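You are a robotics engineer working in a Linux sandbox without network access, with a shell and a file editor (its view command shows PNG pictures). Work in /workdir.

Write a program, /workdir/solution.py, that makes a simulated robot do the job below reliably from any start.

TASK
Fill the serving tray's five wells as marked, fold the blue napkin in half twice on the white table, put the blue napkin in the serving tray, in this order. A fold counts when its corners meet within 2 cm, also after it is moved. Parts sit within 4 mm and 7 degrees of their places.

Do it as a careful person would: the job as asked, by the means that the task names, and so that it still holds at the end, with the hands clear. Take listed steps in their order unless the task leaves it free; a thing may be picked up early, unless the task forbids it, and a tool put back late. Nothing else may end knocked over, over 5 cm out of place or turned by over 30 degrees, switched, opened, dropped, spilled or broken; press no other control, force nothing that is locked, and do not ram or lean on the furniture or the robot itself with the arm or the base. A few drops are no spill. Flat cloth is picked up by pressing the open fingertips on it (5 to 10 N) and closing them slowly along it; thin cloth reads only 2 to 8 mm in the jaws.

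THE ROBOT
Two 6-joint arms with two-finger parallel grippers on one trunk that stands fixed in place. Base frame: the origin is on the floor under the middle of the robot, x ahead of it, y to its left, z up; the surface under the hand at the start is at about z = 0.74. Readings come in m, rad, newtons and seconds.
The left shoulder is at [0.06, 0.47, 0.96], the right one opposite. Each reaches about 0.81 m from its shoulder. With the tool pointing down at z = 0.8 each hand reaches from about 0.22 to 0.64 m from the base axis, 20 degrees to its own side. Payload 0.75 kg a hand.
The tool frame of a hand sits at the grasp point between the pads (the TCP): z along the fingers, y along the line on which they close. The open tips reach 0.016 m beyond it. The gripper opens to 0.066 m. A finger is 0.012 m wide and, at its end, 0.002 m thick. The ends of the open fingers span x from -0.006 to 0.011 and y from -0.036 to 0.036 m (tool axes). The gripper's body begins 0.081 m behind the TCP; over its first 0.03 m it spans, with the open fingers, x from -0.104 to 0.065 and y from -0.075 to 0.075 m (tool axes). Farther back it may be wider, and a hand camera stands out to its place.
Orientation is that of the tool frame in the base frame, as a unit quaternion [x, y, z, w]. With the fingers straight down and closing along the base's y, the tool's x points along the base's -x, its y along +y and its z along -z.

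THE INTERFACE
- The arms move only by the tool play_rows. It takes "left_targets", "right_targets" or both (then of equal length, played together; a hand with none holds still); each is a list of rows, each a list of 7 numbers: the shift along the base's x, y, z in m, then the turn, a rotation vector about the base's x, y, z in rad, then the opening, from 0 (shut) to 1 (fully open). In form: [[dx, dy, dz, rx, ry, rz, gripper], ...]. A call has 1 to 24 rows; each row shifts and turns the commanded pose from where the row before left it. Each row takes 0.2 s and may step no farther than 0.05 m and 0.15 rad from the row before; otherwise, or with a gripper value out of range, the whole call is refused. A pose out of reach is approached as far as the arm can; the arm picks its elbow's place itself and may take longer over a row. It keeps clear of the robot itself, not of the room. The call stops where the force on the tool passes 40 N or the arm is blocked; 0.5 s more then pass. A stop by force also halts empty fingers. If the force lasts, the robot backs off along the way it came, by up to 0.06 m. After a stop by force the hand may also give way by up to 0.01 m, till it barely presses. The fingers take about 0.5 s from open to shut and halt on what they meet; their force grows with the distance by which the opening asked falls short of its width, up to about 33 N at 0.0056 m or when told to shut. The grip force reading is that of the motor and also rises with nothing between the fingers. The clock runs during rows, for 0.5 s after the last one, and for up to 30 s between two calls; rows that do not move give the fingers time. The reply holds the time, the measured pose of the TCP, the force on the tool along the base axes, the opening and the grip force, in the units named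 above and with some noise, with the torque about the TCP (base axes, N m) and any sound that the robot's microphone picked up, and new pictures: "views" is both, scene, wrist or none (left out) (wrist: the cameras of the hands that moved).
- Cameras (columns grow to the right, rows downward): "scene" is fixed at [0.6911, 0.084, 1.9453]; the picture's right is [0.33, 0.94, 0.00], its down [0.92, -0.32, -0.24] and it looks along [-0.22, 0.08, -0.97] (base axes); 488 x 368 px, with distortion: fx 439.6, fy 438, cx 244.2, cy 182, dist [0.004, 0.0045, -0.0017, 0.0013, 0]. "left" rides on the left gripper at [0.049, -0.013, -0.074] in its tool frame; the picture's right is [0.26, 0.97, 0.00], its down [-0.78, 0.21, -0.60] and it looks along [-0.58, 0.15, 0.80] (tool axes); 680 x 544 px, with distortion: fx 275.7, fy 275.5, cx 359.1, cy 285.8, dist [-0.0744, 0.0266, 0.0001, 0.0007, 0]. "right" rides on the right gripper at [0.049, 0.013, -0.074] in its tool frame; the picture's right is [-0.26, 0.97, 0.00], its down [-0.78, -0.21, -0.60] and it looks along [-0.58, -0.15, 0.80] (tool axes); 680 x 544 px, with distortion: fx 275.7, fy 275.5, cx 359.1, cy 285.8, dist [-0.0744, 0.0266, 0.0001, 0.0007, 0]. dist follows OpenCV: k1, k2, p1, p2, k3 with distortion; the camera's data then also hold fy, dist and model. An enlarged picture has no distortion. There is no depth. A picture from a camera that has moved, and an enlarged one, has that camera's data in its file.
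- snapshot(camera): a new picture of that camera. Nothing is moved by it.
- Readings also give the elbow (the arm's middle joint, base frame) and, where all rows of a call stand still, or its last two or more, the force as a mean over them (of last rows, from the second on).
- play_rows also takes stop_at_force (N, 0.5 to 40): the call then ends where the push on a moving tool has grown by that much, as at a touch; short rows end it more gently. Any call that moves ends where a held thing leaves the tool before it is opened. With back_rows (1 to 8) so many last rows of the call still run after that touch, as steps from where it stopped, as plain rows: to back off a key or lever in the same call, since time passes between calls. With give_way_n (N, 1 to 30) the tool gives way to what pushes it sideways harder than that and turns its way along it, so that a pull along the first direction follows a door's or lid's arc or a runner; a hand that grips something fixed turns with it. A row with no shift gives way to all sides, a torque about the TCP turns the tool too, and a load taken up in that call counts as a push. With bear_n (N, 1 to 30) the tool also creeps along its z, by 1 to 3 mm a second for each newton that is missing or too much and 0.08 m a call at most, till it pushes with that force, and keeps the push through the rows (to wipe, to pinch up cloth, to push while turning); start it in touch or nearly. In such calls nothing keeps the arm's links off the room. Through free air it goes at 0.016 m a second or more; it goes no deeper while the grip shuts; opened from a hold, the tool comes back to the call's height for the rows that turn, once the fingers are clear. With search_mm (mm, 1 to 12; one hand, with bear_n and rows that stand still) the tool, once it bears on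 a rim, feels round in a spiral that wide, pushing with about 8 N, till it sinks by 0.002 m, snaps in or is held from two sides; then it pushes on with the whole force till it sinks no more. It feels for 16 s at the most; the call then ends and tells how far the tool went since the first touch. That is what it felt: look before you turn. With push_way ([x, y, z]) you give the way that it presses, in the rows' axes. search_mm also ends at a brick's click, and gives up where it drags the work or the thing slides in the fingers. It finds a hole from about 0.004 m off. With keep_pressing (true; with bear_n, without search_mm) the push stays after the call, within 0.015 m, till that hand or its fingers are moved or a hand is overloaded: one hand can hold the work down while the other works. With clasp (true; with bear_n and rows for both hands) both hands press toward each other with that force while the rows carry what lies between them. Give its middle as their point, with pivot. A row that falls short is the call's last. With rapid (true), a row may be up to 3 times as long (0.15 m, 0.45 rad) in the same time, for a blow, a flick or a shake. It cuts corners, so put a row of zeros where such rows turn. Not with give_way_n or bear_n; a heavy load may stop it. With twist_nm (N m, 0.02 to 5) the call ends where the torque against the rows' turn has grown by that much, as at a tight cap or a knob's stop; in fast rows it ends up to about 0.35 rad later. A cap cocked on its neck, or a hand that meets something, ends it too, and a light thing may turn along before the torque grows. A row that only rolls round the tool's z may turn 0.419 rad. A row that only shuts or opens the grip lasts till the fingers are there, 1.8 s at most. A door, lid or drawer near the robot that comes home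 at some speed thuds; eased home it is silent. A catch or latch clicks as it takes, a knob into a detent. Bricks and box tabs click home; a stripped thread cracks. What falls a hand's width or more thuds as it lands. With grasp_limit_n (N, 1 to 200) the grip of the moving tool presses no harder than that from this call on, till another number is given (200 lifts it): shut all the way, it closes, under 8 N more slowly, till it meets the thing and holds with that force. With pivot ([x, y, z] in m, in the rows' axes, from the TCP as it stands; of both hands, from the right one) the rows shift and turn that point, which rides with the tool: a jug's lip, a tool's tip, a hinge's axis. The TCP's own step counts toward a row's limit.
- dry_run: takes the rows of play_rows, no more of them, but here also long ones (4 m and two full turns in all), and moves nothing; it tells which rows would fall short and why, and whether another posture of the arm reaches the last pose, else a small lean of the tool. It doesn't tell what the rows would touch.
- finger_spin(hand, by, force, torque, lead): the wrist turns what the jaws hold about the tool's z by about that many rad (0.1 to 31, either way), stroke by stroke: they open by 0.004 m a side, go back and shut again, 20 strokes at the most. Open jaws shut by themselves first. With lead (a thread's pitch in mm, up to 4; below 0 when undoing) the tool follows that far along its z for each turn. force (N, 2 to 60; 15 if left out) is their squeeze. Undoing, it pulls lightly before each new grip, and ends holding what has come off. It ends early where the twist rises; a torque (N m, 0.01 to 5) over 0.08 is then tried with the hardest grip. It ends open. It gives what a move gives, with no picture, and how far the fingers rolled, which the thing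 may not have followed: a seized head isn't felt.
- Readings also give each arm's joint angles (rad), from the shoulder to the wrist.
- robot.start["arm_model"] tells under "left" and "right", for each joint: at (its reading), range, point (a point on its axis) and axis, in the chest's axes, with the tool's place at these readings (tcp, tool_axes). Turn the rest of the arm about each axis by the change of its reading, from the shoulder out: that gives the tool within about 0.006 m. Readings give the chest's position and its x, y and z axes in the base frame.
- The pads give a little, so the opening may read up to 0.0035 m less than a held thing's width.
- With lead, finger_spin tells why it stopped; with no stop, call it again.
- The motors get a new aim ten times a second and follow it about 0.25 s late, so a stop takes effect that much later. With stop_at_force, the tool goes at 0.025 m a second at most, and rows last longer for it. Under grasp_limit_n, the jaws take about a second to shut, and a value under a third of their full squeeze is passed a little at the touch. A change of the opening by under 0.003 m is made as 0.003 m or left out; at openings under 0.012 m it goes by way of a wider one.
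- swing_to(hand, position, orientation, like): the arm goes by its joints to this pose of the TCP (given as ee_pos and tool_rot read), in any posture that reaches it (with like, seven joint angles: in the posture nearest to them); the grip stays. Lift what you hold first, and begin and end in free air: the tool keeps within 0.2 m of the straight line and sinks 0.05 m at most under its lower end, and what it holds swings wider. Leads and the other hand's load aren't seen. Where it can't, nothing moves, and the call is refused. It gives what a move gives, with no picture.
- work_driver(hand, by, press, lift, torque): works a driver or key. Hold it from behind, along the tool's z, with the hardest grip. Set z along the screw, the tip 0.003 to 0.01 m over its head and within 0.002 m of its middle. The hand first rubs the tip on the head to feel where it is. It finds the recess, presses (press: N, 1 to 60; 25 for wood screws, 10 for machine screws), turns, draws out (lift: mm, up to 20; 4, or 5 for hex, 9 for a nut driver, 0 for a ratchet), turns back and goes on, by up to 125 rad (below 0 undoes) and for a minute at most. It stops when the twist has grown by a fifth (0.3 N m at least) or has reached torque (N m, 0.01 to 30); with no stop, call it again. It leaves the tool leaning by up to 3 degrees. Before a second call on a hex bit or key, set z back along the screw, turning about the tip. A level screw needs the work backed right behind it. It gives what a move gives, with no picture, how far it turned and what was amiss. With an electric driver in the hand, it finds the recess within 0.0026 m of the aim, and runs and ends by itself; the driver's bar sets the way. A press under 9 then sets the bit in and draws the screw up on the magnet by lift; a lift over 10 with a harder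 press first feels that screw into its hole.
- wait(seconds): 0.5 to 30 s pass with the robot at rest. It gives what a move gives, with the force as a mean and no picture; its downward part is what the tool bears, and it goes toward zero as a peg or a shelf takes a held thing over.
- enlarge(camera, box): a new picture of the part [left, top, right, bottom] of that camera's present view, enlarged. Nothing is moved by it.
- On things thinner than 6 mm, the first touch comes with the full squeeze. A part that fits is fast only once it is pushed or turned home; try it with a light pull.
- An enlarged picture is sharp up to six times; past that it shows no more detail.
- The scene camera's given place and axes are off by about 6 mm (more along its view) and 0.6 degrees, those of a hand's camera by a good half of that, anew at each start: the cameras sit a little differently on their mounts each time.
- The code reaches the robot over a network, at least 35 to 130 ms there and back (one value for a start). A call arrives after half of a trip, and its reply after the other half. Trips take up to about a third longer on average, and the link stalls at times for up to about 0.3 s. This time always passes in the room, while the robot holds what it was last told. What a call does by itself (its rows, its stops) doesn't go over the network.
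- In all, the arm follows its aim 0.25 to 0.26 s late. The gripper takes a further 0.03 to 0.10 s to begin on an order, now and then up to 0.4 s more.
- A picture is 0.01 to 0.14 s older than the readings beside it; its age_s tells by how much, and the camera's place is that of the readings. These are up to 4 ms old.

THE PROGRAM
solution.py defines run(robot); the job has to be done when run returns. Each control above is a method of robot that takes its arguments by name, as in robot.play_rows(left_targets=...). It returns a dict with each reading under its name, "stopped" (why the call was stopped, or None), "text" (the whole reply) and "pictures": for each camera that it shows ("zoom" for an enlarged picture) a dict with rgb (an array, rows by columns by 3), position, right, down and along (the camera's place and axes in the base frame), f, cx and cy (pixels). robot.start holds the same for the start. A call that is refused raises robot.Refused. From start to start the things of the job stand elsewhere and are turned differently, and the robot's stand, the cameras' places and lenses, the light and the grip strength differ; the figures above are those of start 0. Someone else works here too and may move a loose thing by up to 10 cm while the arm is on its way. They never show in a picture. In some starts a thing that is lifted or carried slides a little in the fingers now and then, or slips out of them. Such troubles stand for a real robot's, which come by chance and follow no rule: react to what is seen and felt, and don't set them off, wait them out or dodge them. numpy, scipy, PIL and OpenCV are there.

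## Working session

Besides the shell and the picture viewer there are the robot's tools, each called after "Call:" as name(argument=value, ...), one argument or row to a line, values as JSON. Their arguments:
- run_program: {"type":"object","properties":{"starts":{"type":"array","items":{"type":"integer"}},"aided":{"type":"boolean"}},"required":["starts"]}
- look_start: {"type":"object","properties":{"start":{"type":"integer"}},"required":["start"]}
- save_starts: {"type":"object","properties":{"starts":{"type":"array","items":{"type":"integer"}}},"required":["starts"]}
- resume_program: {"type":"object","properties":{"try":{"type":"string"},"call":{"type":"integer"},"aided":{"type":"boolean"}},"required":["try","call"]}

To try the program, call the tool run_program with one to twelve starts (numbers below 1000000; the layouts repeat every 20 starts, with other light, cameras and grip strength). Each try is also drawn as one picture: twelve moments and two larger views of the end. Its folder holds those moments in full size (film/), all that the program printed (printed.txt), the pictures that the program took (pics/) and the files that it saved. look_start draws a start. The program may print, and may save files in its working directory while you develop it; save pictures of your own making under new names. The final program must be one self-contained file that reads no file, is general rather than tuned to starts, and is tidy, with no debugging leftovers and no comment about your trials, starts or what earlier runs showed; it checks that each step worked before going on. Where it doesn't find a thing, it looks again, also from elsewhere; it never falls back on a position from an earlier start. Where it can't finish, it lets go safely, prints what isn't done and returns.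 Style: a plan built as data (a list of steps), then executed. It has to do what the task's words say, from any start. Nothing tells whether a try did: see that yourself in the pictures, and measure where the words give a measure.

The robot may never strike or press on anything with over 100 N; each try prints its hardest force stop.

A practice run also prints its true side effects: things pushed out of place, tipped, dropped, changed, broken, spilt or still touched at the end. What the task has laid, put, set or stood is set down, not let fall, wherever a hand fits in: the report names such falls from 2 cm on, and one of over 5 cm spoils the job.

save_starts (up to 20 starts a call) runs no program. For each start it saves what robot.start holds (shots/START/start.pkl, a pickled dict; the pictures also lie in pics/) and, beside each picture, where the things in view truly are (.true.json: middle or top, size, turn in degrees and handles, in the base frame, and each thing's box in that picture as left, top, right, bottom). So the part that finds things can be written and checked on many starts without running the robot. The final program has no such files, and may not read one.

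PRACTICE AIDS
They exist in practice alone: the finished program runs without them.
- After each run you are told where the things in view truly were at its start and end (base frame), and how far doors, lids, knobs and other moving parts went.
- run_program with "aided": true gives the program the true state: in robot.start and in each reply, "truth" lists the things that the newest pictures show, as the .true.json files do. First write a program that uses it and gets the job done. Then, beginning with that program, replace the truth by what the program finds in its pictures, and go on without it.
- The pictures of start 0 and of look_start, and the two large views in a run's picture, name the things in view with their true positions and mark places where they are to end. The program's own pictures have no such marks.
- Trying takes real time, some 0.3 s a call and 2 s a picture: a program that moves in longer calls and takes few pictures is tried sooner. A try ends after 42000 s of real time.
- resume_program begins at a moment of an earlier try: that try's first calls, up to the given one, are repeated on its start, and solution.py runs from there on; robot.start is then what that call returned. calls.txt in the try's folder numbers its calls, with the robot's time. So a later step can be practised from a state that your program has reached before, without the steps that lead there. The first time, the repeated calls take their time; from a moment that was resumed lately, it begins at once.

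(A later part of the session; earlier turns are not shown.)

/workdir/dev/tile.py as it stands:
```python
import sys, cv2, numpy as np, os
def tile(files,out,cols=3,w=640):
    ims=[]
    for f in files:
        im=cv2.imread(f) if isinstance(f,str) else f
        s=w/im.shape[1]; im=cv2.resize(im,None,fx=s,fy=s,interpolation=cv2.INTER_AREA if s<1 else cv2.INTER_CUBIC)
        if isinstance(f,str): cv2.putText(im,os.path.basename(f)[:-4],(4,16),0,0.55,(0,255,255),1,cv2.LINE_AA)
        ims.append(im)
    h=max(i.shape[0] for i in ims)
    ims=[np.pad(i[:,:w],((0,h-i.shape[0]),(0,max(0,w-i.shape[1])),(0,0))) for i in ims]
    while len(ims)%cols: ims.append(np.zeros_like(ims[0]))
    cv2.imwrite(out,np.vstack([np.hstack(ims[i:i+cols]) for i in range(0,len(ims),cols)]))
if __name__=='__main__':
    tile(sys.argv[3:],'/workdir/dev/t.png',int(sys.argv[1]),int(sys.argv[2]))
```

```bash
cd /workdir; cat dev/e6.py; echo ------; cat dev/e7.py; echo -----; cat dev/e8.py; echo ----; cat dev/e5.py; cat dev/layouts.txt
```

```text
def corner_grip(arm, corner, along, side, kind, layers, facing, lean=0.0, sweep=0.0):
    """kind: 1 along the diagonal, 2 across the end edge, 3 across the diagonal; returns the grip and the held pose"""
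    diagonal = unit(along + side); tilt = np.array([1.0, 2.0]) * 1.5 * layers
    if kind == 1: inward, inner, opening = -diagonal, corner - 0.050 * diagonal, 0.058
    if kind == 2: inward, inner, opening = -along, corner - 0.040 * along - 0.017 * side, 0.050
    if kind == 4: inward = -unit(along + 0.45 * side); inner, opening = corner - 0.036 * along - 0.026 * side, 0.052
    if kind == 3: inward, inner, opening, tilt, sweep = unit(along - side), corner - 0.030 * diagonal, 0.065, 0 * tilt, 0
    middle = inner - inward * opening / 2 * (kind != 3)
    yaw = heading(inward) + np.pi / 2; yaw += np.pi * (np.cos(yaw - facing) < 0)
    t = tip_at(middle + UP * 0.0005 * layers, pointing_down(yaw, lean)); t = arm.leaning(t, t[:3, 1], 0.012)
    g = Grip(t, opening, inward, sweep, np.minimum(tilt, 10), hover=0.012 + 0.002 * layers)
    g.held = pose(t[:3, 3] + inner - middle, t); g.spread = -inward * (kind != 3)
    return g
def caught(grip_arm, which):
    tip = apply(grip_arm.tool, TIP); c = seen_corners()[which]
    note("corners from the tip", (1e3 * (c - tip)).round().astype(int).tolist(), "width", round(1e3 * grip_arm.width, 1))
    return bool((c[:, 2] > tip[2] - 0.028).all() and (np.linalg.norm(c - tip, axis=1) < 0.05).all())
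def let_go(body, grips, tools, opening=0.04):
    shares = np.linspace(0, 1, 6)[1:]
    ways = {a: [nudged(a.aim, np.r_[g.spread * s * opening / 2, 0, 0, 0]) @ pose([0.001 * (i % 2), 0, 0]) for i, s in enumerate(shares)] for a, g in grips.items()}
    body.play(ways, {a: list(np.linspace(0.014, opening, 5)) for a in grips}, views="wrist"); nap("opened")
    body.move({a: [raised(a.tool, 0.02), a.leaning(raised(a.tool, 0.09))] for a in grips}, step=0.02)
def approach(body, nears, goals):
    """comes to the goals without turning back, making up for the lag seen on the way"""
    body.move(nears, step=0.02, rest=1)
    ways = {}
    for a, goal in goals.items():
        lag = gap(a.reading, a.aim); note("lag", a.name, 1e3 * lag[:3], np.degrees(lag[3:]))
        ways[a] = straight(a.aim, nudged(a.reading_for(goal), lag), 0.012); ways[a] += ways[a][-1:]
    body.play(ways, views="wrist")
    for a, goal in goals.items(): e = gap(goal, a.tool); note("arrived", a.name, 1e3 * e[:3], np.degrees(e[3:]))
def plan2(L, R, outline, frame, kind, rkind, sweep):
    along, across = frame[:3, 1], frame[:3, 0]
    far, near = corner_of(outline, frame, np.array([1, 1])), corner_of(outline, frame, np.array([-1, 1]))
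    grips = {L: corner_grip(L, far, along, across, kind, 2, heading(across) + {1: -0.8, 2: 0, 3: -2.4}[kind], np.radians({1: -10, 2: -8, 3: 18}[kind]), sweep=sweep),
             R: corner_grip(R, near, along, -across, rkind, 3, heading(across), np.radians(24), sweep=sweep)}
    origin = flat((far + near) / 2, heading(far - near) + np.pi / 2)
    return grips, origin, far
def apart(tools, least=0.05):
    tools = {a: a.leaning(t, spare=0.012) for a, t in tools.items()}
    for _ in range(15):
        if len(tools) < 2 or clearance(*tools.values()) > least: break
        tips = [apply(t, TIP) for t in tools.values()]; axis = unit(np.cross(UP, tips[0] - tips[1]))
        for (a, t), tip, way in zip(list(tools.items()), tips, (1, -1)):
            option = nudged(t, np.r_[0, 0, 0, axis * way * 0.03], tip)
            if a.span(option) < LONGEST_SPAN - 0.008 and option[2, 2] < -0.8: tools[a] = option
    return tools
def zway(origin, end, inset=0.04):
    free = 0.362 - inset
    def back(x, h): return end @ pose([x + inset, 0, h])
    top = back(0.015, free + 0.025)
    up = [origin @ pose([-0.015, 0, 0.06]), raised(between(origin @ pose([-0.1, 0, 0]), flat(top[:3, 3], heading(top[:3, 0])), 0.15), 0.2), raised(between(origin @ pose([-0.1, 0, 0]), flat(top[:3, 3], heading(top[:3, 0])), 0.5), free + 0.01), top]
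    down = [back(0.0, free + 0.005), back(-0.11, 0.235), back(-0.215, 0.148)]
    over = [back(-0.17, 0.135), back(-0.125, 0.118), back(-0.085, 0.085)]
    return up, down, over
def trial(robot):
    s = start_number(); body = Body(Spy(robot)); L, R = body.left, body.right
    kind, force, rkind, sweep, last = 1 + s % 3, (5, 9)[s % 2], (2, 4)[s // 2 % 2], 0.6 * (s // 4 % 2), 1 + (s + s // 3) % 3
    say("VARIANT", kind, force, rkind, sweep, last)
    way = [L.aim] + [pose([0.45, 0.2, 0.95], pointing_down(np.radians(y))) for y in (0, 45, 75, 90, 105, 120, 130)]
    note(robot.dry_run(left_targets=[np.r_[gap(p, q), 1].tolist() for p, q in zip(way, way[1:])])["text"][-300:])
    fold1(body, (0.36, -0.095), yaw1=np.radians(10))
    for attempt in range(3):
        park(body, (L, R), 0.0); c = look(body, "fold1", TABLE_Z + 0.0035, table_points((0.24, -0.32), (0.6, 0.2)))
        grips, origin, far = plan2(L, R, c.outline, c.box()[0], kind, rkind, sweep)
        note("corner", 1e3 * far, "truth", (1e3 * seen_corners()[[0, 3], :2]).ravel(), "clear", round(1e3 * clearance(grips[L].at(0), grips[R].at(0))))
        via = {L: [pose([0.48, 0.25, 0.92], grips[L].tool)], R: [pose([0.30, -0.2, 0.92], grips[R].tool)]}
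        pinch(body, c, grips, force, via=via, lift=0.06); nap("lifted")
        good = caught(L, [0, 3]) and R.width > 0.0012; say("PINCH2", kind, force, sweep, good, "right", rkind, round(1e3 * R.width, 1))
        if good: break
        body.move({a: raised(g.held, 0.004) for a, g in grips.items()}, step=0.02); let_go(body, grips, None); kind = kind % 3 + 1
    else: return
    rel = {a: inverse(origin) @ g.held for a, g in grips.items()}
    end = flat((0.315, 0.0), np.radians(178))
    def at(frame): return apart({a: frame @ rel[a] for a in rel})
    def go(frames, step, **k):
        poses = [at(f) for f in frames]; body.move({a: [p[a] for p in poses] for a in rel}, step=step, **k)
    up, down, over = zway(origin, end)
    go(up[1:], 0.03, rest=2, views="both"); nap("hanging")
    go(down, 0.02, views="wrist"); nap("half laid")
    go(over, 0.02, rest=1, views="both"); nap("over")
    for a in rel: keep("over_" + a.name, body.hand_view(a))
    keep("over_scene", body.scene_view(table_points((0.24, -0.16), (0.56, 0.16))))
    target = apply(end, np.r_[(apply(inverse(end), seen_corners()[[1, 2]])[:, :2] * [1, -1]).max(0) * [1, -1], 0])
    own = apply(end @ inverse(origin), far); note("target", 1e3 * target, "nominal", 1e3 * own, "tools", *[1e3 * a.tool[:3, 3] for a in rel])
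    end = pose(end[:3, 3] + target - own, end)
    approach(body, at(end @ pose([-0.015, 0, 0.045])), at(raised(end, 0.012))); nap("laid")
    for a in rel: keep("laid_" + a.name, body.hand_view(a))
    for a, g in grips.items(): g.spread = (end @ inverse(origin))[:3, :3] @ g.spread
    let_go(body, grips, None)
    for attempt in range(3):
        park(body, (L, R) if attempt == 0 else (L,), 0.0); c = look(body, "fold2", TABLE_Z + 0.006, table_points((0.26, -0.16), (0.58, 0.16)))
        if worst("fold2") > 45: return
        frame = c.box()[0]; corner = corner_of(c.outline, frame, np.array([-1, 1]))
        g = corner_grip(L, corner, -frame[:3, 0], frame[:3, 1], last, 4, np.radians({1: 45, 2: -90, 3: -45}[last]), sweep=sweep)
        pinch(body, c, {L: g}, force, lift=0.06); nap("lifted")
        good = caught(L, [0, 1, 2, 3]); say("PINCH4", last, force, sweep, good)
        if good: break
        body.move({L: raised(g.held, 0.008)}, step=0.02); let_go(body, {L: g}, None); last = last % 3 + 1
    else: return
    origin = flat(corner, heading(frame[:3, 1] - frame[:3, 0])); rel = {L: inverse(origin) @ g.held}; end = flat((0.29, 0.05), np.pi)
    body.move({R: tip_at(np.array([0.44, -0.3, 0.87]), pointing_down(np.radians(80), np.radians(15)))})
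    go([origin @ pose([-0.06, 0, 0.15]), origin @ pose([-0.12, 0, 0.25]), end @ pose([-0.24, 0, 0.25])], 0.03, rest=2, views="both"); nap("hanging"); body.hand_view(R)
    go([end @ pose([-0.235, 0, 0.22]), end @ pose([-0.11, 0, 0.115]), end @ pose([-0.02, 0, 0.02]), end @ pose([0, 0, 0.008])], 0.02, rest=1, views="both"); nap("laid")
    g.spread = (end @ inverse(origin))[:3, :3] @ g.spread; let_go(body, {L: g}, None)
    park(body, (L,)); look(body, "moved", TABLE_Z + 0.007, table_points((0.24, -0.12), (0.62, 0.24))); worst("moved")
------
def edge_grip(arm, inner, inward, opening, layers, facing, sweep=0.0, lean=0.0):
    """one finger on the cloth at inner, the other on the table, closing along inward"""
    middle = inner - inward * opening / 2
    yaw = heading(inward) + np.pi / 2; yaw += np.pi * (np.cos(yaw - facing) < 0)
    t = tip_at(middle + UP * 0.0005 * layers, pointing_down(yaw, lean)); t = arm.leaning(t, t[:3, 1], 0.015)
    g = Grip(t, opening, inward, sweep, np.minimum(np.array([1.5, 3.0]) * layers, 10), hover=0.012 + 0.002 * layers)
    g.exit, g.yaw, g.spread = inner, yaw, -inward
    return g
def tip_grip(arm, corner, outward, depth, layers, facing):
    """both fingers on the table, either side of the corner"""
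    inner = corner - depth * outward; yaw = heading(outward); yaw += np.pi * (np.cos(yaw - facing) < 0)
    t = tip_at(inner, pointing_down(yaw)); t = arm.leaning(t, t[:3, 1], 0.015)
    g = Grip(t, 0.0655, hover=0.012 + 0.002 * layers); g.exit, g.yaw, g.spread = inner, yaw, np.zeros(3)
    return g
def posed(tip, yaw, lean=(0, 0)):
    return tip_at(tip, turn(np.cross(np.r_[lean[0], lean[1], 0], UP)) @ pointing_down(yaw))
def arrange(wishes, guess=None, weights=None, least=0.052):
    """wishes: {arm: (tip, yaw, lean)}"""
    arms = list(wishes); want = np.concatenate([wishes[a][2] for a in arms]); w = np.repeat([(weights or {}).get(a, 1.0) for a in arms], 2)
    def tools(x): return {a: posed(wishes[a][0], wishes[a][1], x[2 * i:2 * i + 2]) for i, a in enumerate(arms)}
    def misfit(x):
        t = tools(x); out = list(w * (x - want))
        for a in arms:
            p = apply(t[a], HAND_POINTS)
            out += [100 * max(0, a.span(t[a]) - LONGEST_SPAN + 0.014), 100 * np.maximum(np.minimum(0.2 - p[:, 0], 0.855 - p[:, 2]), 0).max(), 100 * max(0, 0.758 - p[:, 2].min())]
        if len(arms) == 2: out.append(100 * max(0, least - clearance(*t.values())))
        return out
    guesses = [np.concatenate([0.5 * level(a.bearing(wishes[a][0]))[:2] for a in arms])] + ([] if guess is None else [guess])
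    x = min((least_squares(misfit, x0, max_nfev=25, ftol=1e-3, xtol=1e-3) for x0 in guesses), key=lambda r: r.cost).x
    return tools(x), x
def flip_plan(L, R, grips, frame, shift, v):
    """waypoints of both hands; shift is how far the free end is drawn along"""
    local = {a: apply(inverse(frame), g.exit) for a, g in grips.items()}
    def wishes(y, h, share, off=np.zeros(3), drawn=1):
        """y: 1 at the pinch, -1 at the far end, about the fold line"""
        yaws = {R: grips[R].yaw + np.radians(np.clip(v["psi"], -45, 90)) * share, L: np.radians(v["lyaw"] + v["lpsi"] * share)}
        return {a: (apply(frame, [p[0], y * p[1] + shift * drawn, h - 0.008 * (a is L)]) + off, yaws[a], np.zeros(2)) for a, p in local.items()}
    return wishes
def open_and_leave(body, arm, width, way, rise=0.0):
    body.play({arm: [arm.aim @ pose([0.001 * (i % 2), 0, 0]) for i in (1, 2, 3)]}, {arm: [min(width, 0.014), (width + 0.014) / 2 if width > 0.014 else width, width]}, views="wrist"); nap("opened")
    t = pose(arm.tool[:3, 3] + way + UP * rise, arm.tool)
    if np.linalg.norm(way) > 0: body.move({arm: arm.leaning(t, spare=0.01)}, step=0.012, views="wrist"); nap("swept")
    body.move({arm: [arm.leaning(raised(t, 0.03), spare=0.01), arm.leaning(raised(t, 0.09), spare=0.01)]}, step=0.02)
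BASE = dict(kind=1, inset=0.046, psi=-90, lean=30, toward=45, h=0.016, width=0.025, sweep=0.055, lkind=1, lyaw=-45, lpsi=90, lsweep=0.04, last=3)
VARIANTS = {0: dict(lean=0, h=0.012), 1: dict(lkind=5, lyaw=45, lpsi=0, last=1), 2: dict(lean=0, h=0.028, width=0.06, sweep=0, lpsi=0), 3: dict(inset=0.038, lkind=5, lpsi=45),
            4: dict(psi=-45, lean=35, toward=90, h=0.018, lpsi=45, last=1), 5: dict(psi=90, lean=0, h=0.018, width=0.045, sweep=0.03, lkind=5, lpsi=0, lsweep=0),
            18: dict(kind=3, psi=90, lean=20, h=0.02, width=0.05, sweep=0, lkind=3, lyaw=45, lpsi=-90, lsweep=0), 7: dict(kind=3, psi=-90, h=0.02, width=0.03, lkind=3, lyaw=45, lpsi=0, last=1),
            8: dict(kind=3, psi=0, lean=25, h=0.02, width=0.05, sweep=0.04, lkind=5, lyaw=45, lpsi=-45), 9: dict(lean=45, toward=60, h=0.028, lkind=5, lpsi=90),
            10: dict(inset=0.038, psi=0, lean=25, h=0.02, lsweep=0, last=1), 11: dict(width=0.011, lkind=3, lyaw=45, lpsi=0)}
def grips2(L, R, outline, frame, v):
    along, across = frame[:3, 1], frame[:3, 0]
    near, far = corner_of(outline, frame, np.array([-1, 1])), corner_of(outline, frame, np.array([1, 1]))
    out = unit(along - across); lout = unit(along + across)
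    r = edge_grip(R, near - v["inset"] * out, -out, v["inset"] + 0.008, 2, np.radians(45)) if v["kind"] == 1 else tip_grip(R, near, out, 0.03, 2, np.radians(-45 if v["psi"] >= 0 else 135))
    if v["lkind"] == 1: l = edge_grip(L, far - 0.038 * lout, -lout, 0.048, 2, np.radians(-45))
    if v["lkind"] == 5: l = edge_grip(L, far - 0.027 * across - 0.024 * along, -across, 0.040, 2, np.radians(v['lyaw'] * 2), sweep=0.6)
    if v["lkind"] == 3: l = tip_grip(L, far, lout, 0.030, 3, np.radians(45))
    return {L: l, R: r}
def flip_ways(L, R, grips, frame, v, goal_y=-0.085):
    shift = goal_y - (frame[1, 3] - 0.183); wishes = flip_plan(L, R, grips, frame, shift, v); half = apply(inverse(frame), grips[R].exit)[1]
    reach = (0.255 - 0.183) / half
    up = [wishes(1, 0.045, 0, drawn=0), wishes((1 + reach) / 2, 0.095, 0, drawn=0.5), wishes(reach, 0.14, 0)]
    over = [wishes(reach / 2, 0.142, 0.15), wishes(0, 0.13, 0.3), wishes(-0.2, 0.112, 0.55), wishes(-0.4, 0.09, 0.8), wishes(-0.6, 0.068, 1)]
    return wishes, up, over
def trial(robot):
    s = start_number(); body = Body(Spy(robot)); L, R = body.left, body.right; v = {**BASE, **VARIANTS[s]}
    say("VARIANT", VARIANTS[s])
    fold1(body, (0.455, -0.1 - 0.02 * (v["kind"] == 3)), away=True, extra=0.025)
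    park(body, (L, R), 0.8); c = look(body, "fold1", TABLE_Z + 0.0035, table_points((0.24, -0.32), (0.54, 0.16))); frame = c.box()[0]
    grips = grips2(L, R, c.outline, frame, v); before = seen_corners()
    note("exit", 1e3 * grips[R].exit, "truth", (1e3 * before[[0, 3], :2]).ravel())
    pinch(body, c, {R: grips[R]}, 6, lift=0.02); nap("lifted")
    say("PINCH2 right", v["kind"], round(1e3 * R.width, 1))
    if R.width < 0.0012: return
    g = grips[L]; wish = {L: (apply(g.at(0), TIP), g.yaw, np.zeros(2)), R: (grips[R].exit + UP * 0.02, grips[R].yaw, np.zeros(2))}
    aside = arrange(wish, weights={L: 30}, least=0.056)[0]; note("aside", 1e3 * clearance(g.at(0), aside[R]), 1e3 * clearance(raised(g.at(0), 0.08), aside[R]))
    wish[L] = (wish[L][0] + UP * 0.08, *wish[L][1:]); other = arrange(wish, weights={L: 30}, least=0.056)[0]
    body.move({R: max((aside[R], other[R]), key=lambda t: min(clearance(raised(g.at(0), h), t) for h in (0, 0.04, 0.08)))})
< truncated lines 186-304 >
...(UP, out)) < 0.008] @ out).max()
    yaw = heading(out) + np.pi / 2 * (1 if mode < 2 else -1)
    t = tip_at(edge - out * 0.019, pointing_down(yaw)); t = L.leaning(t, t[:3, 1], 0.025)
    g = Grip(t, 0.05, -out, 0.5, (7, 7), hover=0.022)
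    body.move({R: tip_at(np.array([0.44, -0.24, 0.87]), pointing_down(np.radians(80), np.radians(35)))})
    if not pinch(body, c, {L: g}, 5): return say("FAILED pinch 3")
    t = pose(g.at(1)[:3, 3], g.tool)
    def hook(): body.hand_view(R); body.scene_view(table_points((0.4, -0.1), (0.66, 0.2)))
    carry(body, {L: t}, flat(apply(t, TIP), heading(out)), flat((0.31, 0.06), np.pi), (0.165, 0.225, 0.165)[mode], np.radians(15), extra=0.02, over=(0.05, 0.0, 0.05)[mode], ratio=1.05, release=0.02, hook=hook)
    park(body, (L,)); look(body, "moved", TABLE_Z + 0.007, table_points((0.24, -0.12), (0.62, 0.24))); worst("moved")
== 0 [0.342, 0.2883, 0.9901] [0.3507, 0.0002, 0.9515] [0.6911 0.084  1.9453] [-0.0001, -0.0001, 0.9601]
   serving tray [0.568, 0.34, 0.756] [0.3, 0.33, 0.032] 86.0
   juice glass [0.585, 0.424, 0.786] [0.056, 0.055, 0.08] 86.0
   green dip pot [0.676, 0.372, 0.769] [0.05, 0.049, 0.046] 86.0
   yellow butter pot [0.668, 0.272, 0.767] [0.043, 0.042, 0.042] 86.0
   white salt shaker [0.571, 0.245, 0.773] [0.027, 0.027, 0.055] 86.0
   black pepper shaker [0.578, 0.329, 0.773] [0.027, 0.027, 0.055] 86.0
   blue napkin [[0.261, 0.169], [0.259, -0.194], [0.62, -0.203], [0.622, 0.161]]
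   white table [0.52, 0.13, 0.74] [0.9, 0.61] -90.0
   serving tray [0.61, 0.337, 0.746] [0.282, 0.23] 86.0
== 1 [0.3359, 0.3741, 1.0646] [0.3499, 0.0191, 0.9498] [ 0.3015 -0.1402  1.9244] [0.0001, 0.0001, 0.9601]
   serving tray [0.503, 0.396, 0.756] [0.3, 0.33, 0.032] -98.0
   juice glass [0.481, 0.313, 0.786] [0.056, 0.055, 0.08] -98.0
   green dip pot [0.393, 0.371, 0.769] [0.05, 0.049, 0.046] -98.0
   yellow butter pot [0.407, 0.47, 0.767] [0.043, 0.042, 0.042] -98.0
   white salt shaker [0.506, 0.492, 0.773] [0.027, 0.027, 0.055] -98.0
   black pepper shaker [0.494, 0.407, 0.773] [0.027, 0.027, 0.055] -98.0
   blue napkin [[0.329, 0.131], [0.28, -0.227], [0.633, -0.286], [0.685, 0.074]]
   white table [0.52, 0.13, 0.74] [0.9, 0.61] -90.0
   serving tray [0.462, 0.402, 0.746] [0.282, 0.23] -98.0
== 2 [0.3782, 0.4308, 1.0434] [0.286, 0.0175, 0.9517] [0.5134 0.2635 1.963 ] [0.0001, 0.0001, 0.9598]
   serving tray [0.565, 0.343, 0.756] [0.3, 0.33, 0.032] -88.0
   juice glass [0.557, 0.258, 0.786] [0.056, 0.055, 0.08] -88.0
   green dip pot [0.461, 0.3, 0.769] [0.05, 0.049, 0.046] -88.0
   yellow butter pot [0.458, 0.4, 0.767] [0.043, 0.042, 0.042] -88.0
   white salt shaker [0.552, 0.438, 0.773] [0.027, 0.027, 0.055] -88.0
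   black pepper shaker [0.554, 0.353, 0.773] [0.027, 0.027, 0.055] -88.0
   blue napkin [[0.27, 0.125], [0.247, -0.237], [0.606, -0.266], [0.628, 0.096]]
   white table [0.52, 0.13, 0.74] [0.9, 0.61] -90.0
   serving tray [0.523, 0.342, 0.746] [0.282, 0.23] -88.0
== 3 [0.3305, 0.3938, 1.0613] [0.3504, 0.0209, 0.9506] [0.6681 0.3598 1.9353] [-0.0002, 0.0001, 0.96]
   serving tray [0.558, 0.372, 0.756] [0.3, 0.33, 0.032] -77.0
   juice glass [0.567, 0.287, 0.786] [0.056, 0.055, 0.08] -77.0
   green dip pot [0.464, 0.31, 0.769] [0.05, 0.049, 0.046] -77.0
   yellow butter pot [0.442, 0.408, 0.767] [0.043, 0.042, 0.042] -77.0
   white salt shaker [0.527, 0.463, 0.773] [0.027, 0.027, 0.055] -77.0
   black pepper shaker [0.546, 0.38, 0.773] [0.027, 0.027, 0.055] -77.0
   blue napkin [[0.311, 0.169], [0.309, -0.194], [0.67, -0.203], [0.672, 0.161]]
   white table [0.57, 0.13, 0.74] [0.9, 0.61] -90.0
   serving tray [0.517, 0.363, 0.746] [0.282, 0.23] -77.0
== 4 [0.3701, 0.4297, 1.0421] [0.2856, 0.0211, 0.9506] [0.6278 0.298  1.9524] [0.0, -0.0, 0.96]
   serving tray [0.465, 0.354, 0.756] [0.3, 0.33, 0.032] -94.0
   juice glass [0.45, 0.27, 0.786] [0.056, 0.055, 0.08] -94.0
   green dip pot [0.358, 0.321, 0.769] [0.05, 0.049, 0.046] -94.0
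   yellow butter pot [0.364, 0.421, 0.767] [0.043, 0.042, 0.042] -94.0
   white salt shaker [0.461, 0.45, 0.773] [0.027, 0.027, 0.055] -94.0
   black pepper shaker [0.456, 0.365, 0.773] [0.027, 0.027, 0.055] -94.0
   blue napkin [[0.269, 0.152], [0.318, -0.206], [0.675, -0.165], [0.626, 0.194]]
   white table [0.57, 0.13, 0.74] [0.9, 0.61] -90.0
   serving tray [0.424, 0.357, 0.746] [0.282, 0.23] -94.0
== 5 [0.3494, 0.4601, 1.0271] [0.2874, -0.0085, 1.0427] [ 0.6568 -0.2424  1.8938] [-0.0002, -0.0001, 0.96]
   serving tray [0.476, 0.392, 0.756] [0.3, 0.33, 0.032] 81.0
   juice glass [0.499, 0.475, 0.786] [0.056, 0.055, 0.08] 81.0
   green dip pot [0.586, 0.416, 0.769] [0.05, 0.049, 0.046] 81.0
   yellow butter pot [0.57, 0.317, 0.767] [0.043, 0.042, 0.042] 81.0
   white salt shaker [0.471, 0.297, 0.773] [0.027, 0.027, 0.055] 81.0
   black pepper shaker [0.484, 0.381, 0.773] [0.027, 0.027, 0.055] 81.0
   blue napkin [[0.296, 0.136], [0.293, -0.227], [0.653, -0.236], [0.656, 0.127]]
   white table [0.57, 0.13, 0.74] [0.9, 0.61] -90.0
   serving tray [0.517, 0.386, 0.746] [0.282, 0.23] 81.0
== 6 [0.3118, 0.4845, 1.0278] [0.3501, 0.0129, 0.9501] [0.2981 0.3618 1.9432] [0.0, 0.0001, 0.9601]
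   serving tray [0.495, 0.377, 0.756] [0.3, 0.33, 0.032] -93.0
   juice glass [0.481, 0.293, 0.786] [0.056, 0.055, 0.08] -93.0
   green dip pot [0.388, 0.342, 0.769] [0.05, 0.049, 0.046] -93.0
   yellow butter pot [0.392, 0.442, 0.767] [0.043, 0.042, 0.042] -93.0
   white salt shaker [0.489, 0.472, 0.773] [0.027, 0.027, 0.055] -93.0
   black pepper shaker [0.485, 0.387, 0.773] [0.027, 0.027, 0.055] -93.0
   blue napkin [[0.271, 0.231], [0.298, -0.131], [0.656, -0.11], [0.628, 0.22]]
   white table [0.52, 0.18, 0.74] [0.9, 0.61] -90.0
   serving tray [0.453, 0.379, 0.746] [0.282, 0.23] -93.0
   red screw cap [0.28, -0.378, 0.757] [0.029, 0.029, 0.034] 0.0
== 7 [0.3109, 0.321, 1.0698] [0.3505, 0.0011, 0.9509] [ 0.7376 -0.1585  1.9061] [0.0, -0.0001, 0.96]
   serving tray [0.461, 0.385, 0.756] [0.3, 0.33, 0.032] 177.0
   juice glass [0.377, 0.399, 0.786] [0.056, 0.055, 0.08] 177.0
   green dip pot [0.427, 0.492, 0.769] [0.05, 0.049, 0.046] 177.0
   yellow butter pot [0.526, 0.487, 0.767] [0.043, 0.042, 0.042] 177.0
   white salt shaker [0.557, 0.39, 0.773] [0.027, 0.027, 0.055] 177.0
   black pepper shaker [0.472, 0.394, 0.773] [0.027, 0.027, 0.055] 177.0
   blue napkin [[0.306, 0.119], [0.288, -0.244], [0.647, -0.268], [0.665, 0.094]]
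   white table [0.57, 0.13, 0.74] [0.9, 0.61] -90.0
   serving tray [0.463, 0.426, 0.746] [0.282, 0.23] 177.0
== 8 [0.3156, 0.4193, 1.0563] [0.35, 0.0104, 0.9503] [0.5872 0.0518 1.9642] [-0.0002, 0.0001, 0.9599]
   serving tray [0.453, 0.354, 0.756] [0.3, 0.33, 0.032] -94.0
   juice glass [0.437, 0.27, 0.786] [0.056, 0.055, 0.08] -94.0
   green dip pot [0.346, 0.321, 0.769] [0.05, 0.049, 0.046] -94.0
   yellow butter pot [0.352, 0.421, 0.767] [0.043, 0.042, 0.042] -94.0
   white salt shaker [0.449, 0.45, 0.773] [0.027, 0.027, 0.055] -94.0
   black pepper shaker [0.444, 0.365, 0.773] [0.027, 0.027, 0.055] -94.0
   blue napkin [[0.265, 0.126], [0.219, -0.234], [0.575, -0.287], [0.621, 0.074]]
   white table [0.52, 0.08, 0.74] [0.9, 0.61] -90.0
   serving tray [0.412, 0.357, 0.746] [0.282, 0.23] -94.0
== 9 [0.4067, 0.4346, 0.9996] [0.2856, 0.0188, 0.9503] [0.1754 0.0447 1.9332] [-0.0002, 0.0, 0.96]
   serving tray [0.446, 0.347, 0.756] [0.3, 0.33, 0.032] -91.0
   juice glass [0.434, 0.262, 0.786] [0.056, 0.055, 0.08] -91.0
   green dip pot [0.34, 0.309, 0.769] [0.05, 0.049, 0.046] -91.0
   yellow butter pot [0.342, 0.409, 0.767] [0.043, 0.042, 0.042] -91.0
   white salt shaker [0.438, 0.442, 0.773] [0.027, 0.027, 0.055] -91.0
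   black pepper shaker [0.436, 0.357, 0.773] [0.027, 0.027, 0.055] -91.0
   blue napkin [[0.293, 0.095], [0.264, -0.267], [0.623, -0.302], [0.651, 0.06]]
   white table [0.52, 0.08, 0.74] [0.9, 0.61] -90.0
   serving tray [0.405, 0.348, 0.746] [0.282, 0.23] -91.0
== 10 [0.3641, 0.3921, 1.0829] [0.2862, -0.0341, 1.0395] [ 0.5682 -0.0052  1.9618] [0.0, -0.0002, 0.96]
   serving tray [0.608, 0.373, 0.756] [0.3, 0.33, 0.032] -12.0
   juice glass [0.69, 0.347, 0.786] [0.056, 0.055, 0.08] -12.0
   green dip pot [0.627, 0.263, 0.769] [0.05, 0.049, 0.046] -12.0
   yellow butter pot [0.529, 0.283, 0.767] [0.043, 0.042, 0.042] -12.0
   white salt shaker [0.513, 0.383, 0.773] [0.027, 0.027, 0.055] -12.0
   black pepper shaker [0.597, 0.366, 0.773] [0.027, 0.027, 0.055] -12.0
   blue napkin [[0.336, 0.132], [0.309, -0.229], [0.667, -0.263], [0.695, 0.099]]
   white table [0.57, 0.13, 0.74] [0.9, 0.61] -90.0
   serving tray [0.6, 0.333, 0.746] [0.282, 0.23] -12.0
== 11 [0.3384, 0.3831, 0.9776] [0.2835, 0.0371, 0.9512] [0.558  0.5104 1.9151] [0.0001, -0.0002, 0.96]
   serving tray [0.527, 0.384, 0.756] [0.3, 0.33, 0.032] 85.0
   juice glass [0.544, 0.468, 0.786] [0.056, 0.055, 0.08] 85.0
   green dip pot [0.635, 0.415, 0.769] [0.05, 0.049, 0.046] 85.0
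   yellow butter pot [0.627, 0.316, 0.767] [0.043, 0.042, 0.042] 85.0
   white salt shaker [0.529, 0.289, 0.773] [0.027, 0.027, 0.055] 85.0
   black pepper shaker [0.536, 0.373, 0.773] [0.027, 0.027, 0.055] 85.0
   blue napkin [[0.259, 0.158], [0.308, -0.202], [0.665, -0.159], [0.616, 0.201]]
   white table [0.52, 0.18, 0.74] [0.9, 0.61] -90.0
   serving tray [0.569, 0.381, 0.746] [0.282, 0.23] 85.0
== 12 [0.3798, 0.4669, 1.0677] [0.3504, 0.0192, 0.9503] [0.3365 0.0962 1.9654] [-0.0002, -0.0, 0.9601]
   serving tray [0.477, 0.351, 0.756] [0.3, 0.33, 0.032] -92.0
   juice glass [0.464, 0.266, 0.786] [0.056, 0.055, 0.08] -92.0
   green dip pot [0.37, 0.315, 0.769] [0.05, 0.049, 0.046] -92.0
   yellow butter pot [0.374, 0.415, 0.767] [0.043, 0.042, 0.042] -92.0
   white salt shaker [0.47, 0.446, 0.773] [0.027, 0.027, 0.055] -92.0
   black pepper shaker [0.467, 0.361, 0.773] [0.027, 0.027, 0.055] -92.0
   blue napkin [[0.232, 0.016], [0.311, -0.338], [0.664, -0.266], [0.585, 0.088]]
   white table [0.52, 0.08, 0.74] [0.9, 0.61] -90.0
   serving tray [0.435, 0.353, 0.746] [0.282, 0.23] -92.0
== 13 [0.376, 0.4387, 0.9795] [0.2852, 0.0229, 0.9514] [ 0.4885 -0.04    1.9494] [0.0001, -0.0001, 0.9601]
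   serving tray [0.611, 0.399, 0.756] [0.3, 0.33, 0.032] 2.0
   juice glass [0.696, 0.392, 0.786] [0.056, 0.055, 0.08] 2.0
   green dip pot [0.655, 0.296, 0.769] [0.05, 0.049, 0.046] 2.0
   yellow butter pot [0.555, 0.292, 0.767] [0.043, 0.042, 0.042] 2.0
   white salt shaker [0.516, 0.385, 0.773] [0.027, 0.027, 0.055] 2.0
   black pepper shaker [0.601, 0.388, 0.773] [0.027, 0.027, 0.055] 2.0
   blue napkin [[0.254, 0.178], [0.245, -0.185], [0.605, -0.201], [0.614, 0.162]]
   white table [0.52, 0.18, 0.74] [0.9, 0.61] -90.0
   serving tray [0.612, 0.357, 0.746] [0.282, 0.23] 2.0
== 14 [0.3571, 0.444, 1.0838] [0.3501, -0.0014, 0.9517] [ 0.3746 -0.1177  1.9401] [-0.0001, 0.0001, 0.96]
   serving tray [0.528, 0.38, 0.756] [0.3, 0.33, 0.032] -174.0
   juice glass [0.442, 0.38, 0.786] [0.056, 0.055, 0.08] -174.0
   green dip pot [0.476, 0.48, 0.769] [0.05, 0.049, 0.046] -174.0
   yellow butter pot [0.576, 0.491, 0.767] [0.043, 0.042, 0.042] -174.0
   white salt shaker [0.621, 0.4, 0.773] [0.027, 0.027, 0.055] -174.0
   black pepper shaker [0.537, 0.391, 0.773] [0.027, 0.027, 0.055] -174.0
   blue napkin [[0.232, 0.123], [0.268, -0.239], [0.627, -0.209], [0.59, 0.152]]
   white table [0.52, 0.13, 0.74] [0.9, 0.61] -90.0
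   serving tray [0.523, 0.421, 0.746] [0.282, 0.23] -174.0
== 15 [0.3644, 0.3788, 1.0688] [0.2873, -0.0065, 1.0334] [ 0.586  -0.1852  1.9212] [-0.0001, -0.0, 0.9599]
   serving tray [0.538, 0.354, 0.756] [0.3, 0.33, 0.032] 87.0
   juice glass [0.553, 0.438, 0.786] [0.056, 0.055, 0.08] 87.0
   green dip pot [0.645, 0.388, 0.769] [0.05, 0.049, 0.046] 87.0
   yellow butter pot [0.639, 0.288, 0.767] [0.043, 0.042, 0.042] 87.0
   white salt shaker [0.543, 0.258, 0.773] [0.027, 0.027, 0.055] 87.0
   black pepper shaker [0.547, 0.343, 0.773] [0.027, 0.027, 0.055] 87.0
   blue napkin [[0.311, 0.169], [0.309, -0.194], [0.67, -0.203], [0.672, 0.161]]
   white table [0.57, 0.13, 0.74] [0.9, 0.61] -90.0
   serving tray [0.579, 0.351, 0.746] [0.282, 0.23] 87.0
== 16 [0.3742, 0.4656, 1.0813] [0.2853, 0.0247, 0.9815] [0.6329 0.0483 1.9547] [0.0001, -0.0, 0.96]
   serving tray [0.528, 0.376, 0.756] [0.3, 0.33, 0.032] -81.0
   juice glass [0.53, 0.291, 0.786] [0.056, 0.055, 0.08] -81.0
   green dip pot [0.43, 0.321, 0.769] [0.05, 0.049, 0.046] -81.0
   yellow butter pot [0.415, 0.42, 0.767] [0.043, 0.042, 0.042] -81.0
   white salt shaker [0.504, 0.469, 0.773] [0.027, 0.027, 0.055] -81.0
   black pepper shaker [0.516, 0.385, 0.773] [0.027, 0.027, 0.055] -81.0
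   blue napkin [[0.287, 0.13], [0.25, -0.231], [0.607, -0.275], [0.644, 0.086]]
   white table [0.52, 0.13, 0.74] [0.9, 0.61] -90.0
   serving tray [0.487, 0.37, 0.746] [0.282, 0.23] -81.0
== 17 [0.4112, 0.3631, 1.0729] [0.3502, 0.0142, 0.9509] [ 0.6087 -0.0817  1.9458] [0.0, 0.0, 0.9599]
   serving tray [0.561, 0.351, 0.756] [0.3, 0.33, 0.032] 78.0
   juice glass [0.588, 0.432, 0.786] [0.056, 0.055, 0.08] 78.0
   green dip pot [0.672, 0.369, 0.769] [0.05, 0.049, 0.046] 78.0
   yellow butter pot [0.652, 0.271, 0.767] [0.043, 0.042, 0.042] 78.0
   white salt shaker [0.552, 0.256, 0.773] [0.027, 0.027, 0.055] 78.0
   black pepper shaker [0.569, 0.339, 0.773] [0.027, 0.027, 0.055] 78.0
   blue napkin [[0.311, 0.169], [0.309, -0.194], [0.67, -0.203], [0.672, 0.161]]
   white table [0.57, 0.13, 0.74] [0.9, 0.61] -90.0
   serving tray [0.602, 0.343, 0.746] [0.282, 0.23] 78.0
== 18 [0.3973, 0.4342, 1.026] [0.3508, -0.0111, 0.9944] [ 0.7159 -0.0902  1.9287] [-0.0001, 0.0002, 0.9599]
   serving tray [0.462, 0.382, 0.756] [0.3, 0.33, 0.032] -13.0
   juice glass [0.543, 0.354, 0.786] [0.056, 0.055, 0.08] -13.0
   green dip pot [0.478, 0.271, 0.769] [0.05, 0.049, 0.046] -13.0
   yellow butter pot [0.381, 0.293, 0.767] [0.043, 0.042, 0.042] -13.0
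   white salt shaker [0.367, 0.393, 0.773] [0.027, 0.027, 0.055] -13.0
   black pepper shaker [0.45, 0.374, 0.773] [0.027, 0.027, 0.055] -13.0
   blue napkin [[0.293, 0.093], [0.32, -0.269], [0.679, -0.249], [0.652, 0.113]]
   white table [0.57, 0.13, 0.74] [0.9, 0.61] -90.0
   serving tray [0.453, 0.342, 0.746] [0.282, 0.23] -13.0
== 19 [0.4237, 0.3917, 1.0102] [0.3511, 0.0138, 0.951] [0.5872 0.0721 1.9679] [-0.0, 0.0, 0.9598]
   serving tray [0.567, 0.369, 0.756] [0.3, 0.33, 0.032] 71.0
   juice glass [0.604, 0.446, 0.786] [0.056, 0.055, 0.08] 71.0
   green dip pot [0.679, 0.372, 0.769] [0.05, 0.049, 0.046] 71.0
   yellow butter pot [0.646, 0.278, 0.767] [0.043, 0.042, 0.042] 71.0
   white salt shaker [0.545, 0.276, 0.773] [0.027, 0.027, 0.055] 71.0
   black pepper shaker [0.573, 0.356, 0.773] [0.027, 0.027, 0.055] 71.0
   blue napkin [[0.355, 0.141], [0.331, -0.221], [0.69, -0.252], [0.714, 0.11]]
   white table [0.57, 0.13, 0.74] [0.9, 0.61] -90.0
   serving tray [0.606, 0.356, 0.746] [0.282, 0.23] 71.0
```

```bash
cd /workdir; sed -n 70,120p dev/e7.py | cut -c1-330; echo -----; cat dev/e8.py | cut -c1-330; cat dev/pic.py dev/sum.py dev/offl.py; cat start0/pics/000_scene.json | head -50; ls start0 start0/pics shots/0 shots/0/pics
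```

```text
    grips = grips2(L, R, c.outline, frame, v); before = seen_corners()
    note("exit", 1e3 * grips[R].exit, "truth", (1e3 * before[[0, 3], :2]).ravel())
    pinch(body, c, {R: grips[R]}, 6, lift=0.02); nap("lifted")
    say("PINCH2 right", v["kind"], round(1e3 * R.width, 1))
    if R.width < 0.0012: return
    g = grips[L]; wish = {L: (apply(g.at(0), TIP), g.yaw, np.zeros(2)), R: (grips[R].exit + UP * 0.02, grips[R].yaw, np.zeros(2))}
    aside = arrange(wish, weights={L: 30}, least=0.056)[0]; note("aside", 1e3 * clearance(g.at(0), aside[R]), 1e3 * clearance(raised(g.at(0), 0.08), aside[R]))
    wish[L] = (wish[L][0] + UP * 0.08, *wish[L][1:]); other = arrange(wish, weights={L: 30}, least=0.056)[0]
    body.move({R: max((aside[R], other[R]), key=lambda t: min(clearance(raised(g.at(0), h), t) for h in (0, 0.04, 0.08)))})
    for attempt in range(2):
        if pinch(body, c, {L: g}, 6, via={L: [pose([0.46, 0.25, 0.94], g.tool)]} if attempt == 0 else None, lift=0.025): break
    say("PINCH2 left", v["lkind"], round(1e3 * L.width, 1)); nap("lifted")
    wishes, up, over = flip_ways(L, R, grips, frame, v); guess = [None]
    def tools(w):
        t, guess[0] = arrange(w, guess[0], {R: 2.0}); return t
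    def go(ws, step, **k):
        ts = [tools(w) for w in ws]; body.move({a: [t[a] for t in ts] for a in grips}, step=step, **k)
    go(up, 0.022, rest=1, views="both"); nap("drawn"); say("CAUGHT2", caught(R, [0, 3]))
    go(over, 0.022, rest=1, views="both"); nap("over")
    for a in grips: keep("over_" + a.name, body.hand_view(a))
    keep("over_scene", body.scene_view(table_points((0.24, -0.16), (0.54, 0.16))))
    free = seen_corners()[[1, 2]].mean(0); mirror = frame[:3, :3] @ np.diag([1, -1, 0]) @ frame[:3, :3].T
    goal = free + mirror @ (grips[R].exit - before[[0, 3]].mean(0)); off = (goal - wishes(-1, 0, 1)[R][0]) * [1, 1, 0]; note("off", 1e3 * off)
    go([wishes(-0.75, 0.048, 1, off), wishes(-0.88, 0.033, 1, off)], 0.018, rest=1, views="wrist"); nap("low")
    for a in grips: keep("low_" + a.name, body.hand_view(a))
    L.aim = L.reading
    open_and_leave(body, L, 0.03, v["lsweep"] * unit(frame[:3, 0] - 1.5 * frame[:3, 1]))
    body.move({L: pose([0.42, 0.2, 0.94], pointing_down(-0.5))}, views="both"); nap("helper gone")
    tip, yaw = wishes(-1, v["h"], 1, off)[R][0], grips[R].yaw + np.radians(v["psi"]); lean = np.radians(v["lean"]) * level(np.radians(v["toward"]))[:2]
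    approach(body, {R: posed(tip + [0.003, 0.010, 0.010], yaw, lean)}, {R: posed(tip, yaw, lean)}); nap("laid"); R.aim = R.reading; keep("laid_right", body.hand_view(R))
    open_and_leave(body, R, v["width"], -v["sweep"] * level(np.radians(v["toward"])))
    last = v["last"]
    for attempt in range(3):
        park(body, (L, R) if attempt == 0 else (L,), 0.0); c = look(body, "fold2", TABLE_Z + 0.005, table_points((0.24, -0.16), (0.54, 0.16)))
        if worst("fold2") > 40: return
        frame = c.box()[0]; corner = corner_of(c.outline, frame, np.array([-1, -1])); out = -unit(frame[:3, 0] + frame[:3, 1])
        note("corner", 1e3 * corner, "truth", (1e3 * seen_corners()[:, :2]).ravel())
        g = tip_grip(L, corner, out, 0.029, 4, np.radians(45)) if last == 3 else edge_grip(L, corner - 0.057 * out, -out, 0.065, 4, np.radians(-45), sweep=0.5)
        pinch(body, c, {L: g}, 9, lift=0.06); nap("lifted")
        good = caught(L, [0, 1, 2, 3]); say("PINCH4", last, good)
        if good: break
        body.move({L: posed(g.exit + UP * 0.01, g.yaw)}, step=0.02); open_and_leave(body, L, 0.045, g.spread * 0.025); last = 4 - last
    else: return
    def back(d, h, lean=0.0): return L.leaning(posed(g.exit - out * d + UP * h, g.yaw, -lean * out[:2]), spare=0.012)
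    body.move({L: [back(0.07, 0.14), back(0.17, 0.24), back(0.23, 0.26)]}, step=0.03, rest=2, views="both"); nap("hanging")
    body.move({L: [back(0.225, 0.225), back(0.11, 0.12), back(0.02, 0.025), back(0, 0.006)]}, step=0.02, rest=1, views="both"); nap("laid"); L.aim = L.reading
    open_and_leave(body, L, 0.045, g.spread * 0.03)
    park(body, (L,)); look(body, "moved", TABLE_Z + 0.006, table_points((0.24, -0.16), (0.54, 0.16))); worst("moved")
-----
class Nip:
    """one finger stays on the cloth at `exit`, the other comes along the table and pushes the edge up into a ridge"""
    def __init__(s, arm, exit, inward, opening, facing, thick=0.002, sweep=1.0, shut=0.0, lean=0.0):
        s.exit, s.inward, s.opening, s.thick, s.sweep, s.shut = exit, inward, opening, thick, sweep, shut
        yaw = heading(inward) + np.pi / 2; s.yaw = yaw + np.pi * (np.cos(yaw - facing) < 0)
        t = tip_at(exit - inward * opening / 2, pointing_down(s.yaw, lean)); s.tool = arm.leaning(t, t[:3, 1], 0.016); s.hover = 0.014
    def at(s, share):
        width = s.opening * (1 - share); angle = min(s.thick / max(width, 1e-3), 0.12)
        return nudged(s.tool, np.r_[s.inward * s.sweep * share * s.opening / 2, angle * np.cross(s.inward, UP)], apply(s.tool, TIP))
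    @property
    def held(s): return pose(s.tool[:3, 3] + s.inward * s.opening / 2, s.tool)
def nip(body, cloth, grips, force, via=None, rows=10):
    body.move({a: (via or {}).get(a, []) + [a.leaning(raised(g.at(0), 0.08 if cloth else 0.04), g.tool[:3, 1], 0.004)] for a, g in grips.items()}, {a: g.opening for a, g in grips.items()}, rest=1, views="wrist")
    if cloth:
        for a in grips: a.take_bearings(body.hand_view(a), lambda eye: cloth.edges)
    goals = {}
    for a, g in grips.items():
        t = g.at(0); out = level(a.bearing(t[:3, 3]))
        goals[a] = nudged(t, np.r_[UP * g.hover - (0.0015 + 0.0003 * force) * out, np.radians(0.6) * np.cross(UP, out)], apply(t, TIP))
    body.settle(goals, within=(0.0018, 0.008), tries=3)
    body.grip({a: g.opening for a, g in grips.items()}, rows=9, bear_n=force, push_way=DOWN, views="wrist")
    def log(tag, a, g, share):
        e = gap(g.at(share), a.tool); side = np.cross(g.inward, UP)
        note(tag, a.name, "in/side/z", 1e3 * np.array([e[:3] @ g.inward, e[:3] @ side, e[2]]), "tilt", round(np.degrees(e[3:] @ side), 1), "WIDTH", round(a.width * 1e3, 1)); return [1e3 * e[:3] @ g.inward, 1e3 * e[:3] @ side, 1e3 * e[2], np.degrees(e[3:] @ side), 1e3 * a.width]
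    for a, g in grips.items(): g.pressed = log("pressed", a, g, 0)
    ways, widths = {}, {}
    for a, g in grips.items():
        widths[a] = list(np.linspace(g.opening, 0.013, rows + 1)[1:]) + [g.shut] * 4
        ways[a] = [nudged(a.aim, gap(g.at(0), g.at(1 - w / g.opening))) @ pose([0.001 * ((i + 1) % 2) * (i >= rows), 0, 0]) for i, w in enumerate(widths[a])]
    body.play(ways, widths, bear_n=force, push_way=DOWN, views="wrist")
    for a, g in grips.items(): g.closed = log("closed", a, g, 1 - g.shut / g.opening)
def unnip(body, grips, rows=4):
    shares = np.linspace(0, 1, rows + 1)[1:]
    ways = {a: [nudged(a.aim, np.r_[-g.inward * (s * g.opening / 2 + 0.004), 0, 0, 0]) for s in shares] for a, g in grips.items()}
    body.play(ways, {a: list(np.linspace(0.016, g.opening, rows)) for a, g in grips.items()}, views="wrist")
def trial(robot):
    import json
    s = start_number(); body = Body(Spy(robot)); L, R = body.left, body.right; rng = np.random.default_rng(s)
    fold1(body, (0.345, -0.07), yaw1=np.radians(0))
    park(body, (L, R), 0.0); c = look(body, "fold1", TABLE_Z + 0.0035, table_points((0.24, -0.32), (0.6, 0.2)))
    kinds = {L: s % 3, R: (s + s // 3) % 3}; pairs = {L: [0, 3], R: [1, 2]}
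    for cycle in range(6):
        before = seen_corners(); force = (5, 9)[(cycle + s) % 2]; grips, recs = {}, {}
        if cycle == 0: left = unit((before[[0, 3]].mean(0) - before[[1, 2]].mean(0)) * [1, 1, 0]); across = np.cross(left, UP)
        for a in (L, R):
            along = left if a is L else -left; axes = np.array([along, across, UP]); local = (before[pairs[a]] - [0, 0, TABLE_Z]) @ axes.T
            inner, outer = local.min(0) * [1, 1, 0] @ axes + UP * TABLE_Z, local.max(0) * [1, 1, 0] @ axes + UP * TABLE_Z
            v = dict(kind=kinds[a], force=force, shut=rng.choice([0, 0.0035]), thick=rng.choice([0.0012, 0.0026]), height=rng.choice([0.006, 0.018]), inset=rng.choice([0.030, 0.042]), sweep=rng.choice([0.7, 1.05, 1.05]))
            out = (along, across, unit(along + across))[v["kind"]]
            exit = (inner - v["inset"] * along - 0.02 * across, inner - v["inset"] * across - 0.02 * along, inner - (v["inset"] + 0.008) * out)[v["kind"]]
            opening = min(0.065, max((before[pairs[a]] - exit) @ out) + 0.007)
            grips[a] = Nip(a, exit + UP * 0.003, -out, opening, a.bearing(exit), v["thick"], v["sweep"], v["shut"])
            recs[a] = dict(v, arm=a.name, start=s, cycle=cycle, opening=opening, axes=axes, exit=exit, before=before[pairs[a]])
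        nip(body, c if cycle == 0 else None, grips, force)
        for a in grips: recs[a].update(closed_c=seen_corners()[pairs[a]], pressed=grips[a].pressed, closed=grips[a].closed, pic=CALLS[0])
        body.move({a: pose(g.held[:3, 3] + g.inward * 0.008 + UP * 0.045, g.held) for a, g in grips.items()}, step=0.02, rest=1, views="wrist")
        for a in grips: recs[a].update(lifted=seen_corners()[pairs[a]], tip=apply(a.tool, TIP), width=a.width)
        body.move({a: pose(g.held[:3, 3] - g.inward * 0.004 + UP * (recs[a]["height"] - 0.006), g.held) for a, g in grips.items()}, step=0.02, rest=1, views="wrist")
        for a in grips: recs[a].update(low=seen_corners()[pairs[a]], low_tip=apply(a.tool, TIP))
        unnip(body, grips)
        for a in grips: recs[a].update(opened=seen_corners()[pairs[a]])
        body.move({a: a.leaning(raised(a.tool, 0.07), spare=0.004) for a in grips}, step=0.025, views="wrist"); nap("released")
        for a in grips:
            recs[a].update(after=seen_corners()[pairs[a]], last_pic=CALLS[0]); say("REC", json.dumps({k: np.asarray(v).tolist() for k, v in recs[a].items()}))
    park(body, (L, R), 0.0); look(body, "end", TABLE_Z + 0.0035, table_points((0.24, -0.32), (0.6, 0.2)))
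"""usage: pic.py COLS WIDTH run:starts:kind:indices ...   e.g. 007:3,4:zoom:-1"""
import sys, glob, os, cv2; sys.path.insert(0,'/workdir/dev')
from tile import tile
if os.path.exists('/workdir/dev/t.png'): os.remove('/workdir/dev/t.png')
ims=[]
for a in sys.argv[3:]:
    run,starts,kinds,idx=a.split(':')
    for s in starts.split(','):
      for kind in kinds.split(','):
        d=glob.glob(f'/workdir/runs/{run}_start{s}*')
        d=[x for x in d if x.endswith(f'start{s}')] or d
        fs=sorted(glob.glob(d[0]+f'/pics/*_{kind}.png'))
        for i in (range(len(fs)) if idx=='all' else map(int,idx.split(','))):
            if not -len(fs)<=i<len(fs): continue
            im=cv2.imread(fs[i]); im=cv2.LUT(im,((__import__('numpy').arange(256)/255)**0.8*255).astype('uint8')); cv2.putText(im,f's{s} {os.path.basename(fs[i])[:-4]}',(4,24),0,0.8*im.shape[1]/680,(0,255,255),2,cv2.LINE_AA); ims.append(im)
tile(ims,'/workdir/dev/t.png',int(sys.argv[1]),int(sys.argv[2]))
import sys,re,glob
run=sys.argv[1]; pat=sys.argv[2] if len(sys.argv)>2 else '.'; 
for d in sorted(glob.glob(f'/workdir/runs/{run}_start*'),key=lambda x:int(x.split('start')[-1])):
    s=d.split('start')[-1]
    if len(sys.argv)>3 and s not in sys.argv[3].split(','): continue
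    print('==',s)
    for l in open(d+'/log.txt'):
        if re.search(pat,l):
            m=re.match(r'\s*NAPKIN (.*?) (\[\[.*\]\]) (\S+) (\S+) d03.*d13 (.*)',l)
            if m:
                c=eval(m.group(2)); print('  ',m.group(1).ljust(8),' '.join('%d,%d,%d'%(p[0],p[1],p[2]-740) for p in c),'| d',*m.group(5).split()[:2])
            else: print('  ',l.strip()[:230])
"""offline harness: loads src + extras, builds arms from a saved start"""
import sys, glob, types, pickle
sys.path.insert(0,'/workdir/dev')
def load(*extra):
    m=types.ModuleType('S'); 
    for f in sorted(glob.glob('/workdir/src/[a-z]_*.py'))+list(extra): exec(compile(open(f).read(),f,'exec'),m.__dict__)
    return m
def start(s): return pickle.load(open(f'/workdir/shots/{s}/start.pkl','rb'))
{"position": [0.6911, 0.084, 1.9453], "right": [0.3323, 0.9432, 0.0], "down": [0.9162, -0.3228, -0.2373], "along": [-0.2238, 0.0789, -0.9714], "f": 439.6, "cx": 244.2, "cy": 182.0, "fy": 438.0, "dist": [0.004, 0.0045, -0.0017, 0.0013, 0], "model": "radial", "age_s": 0.104}shots/0:
pics
start.pkl

shots/0/pics:
000_left.json
000_left.png
000_left.true.json
000_right.json
000_right.png
000_right.true.json
000_scene.json
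000_scene.png
000_scene.true.json

start0:
pics

start0/pics:
000_left.json
000_left.png
000_right.json
000_right.png
000_scene.json
000_scene.png
```

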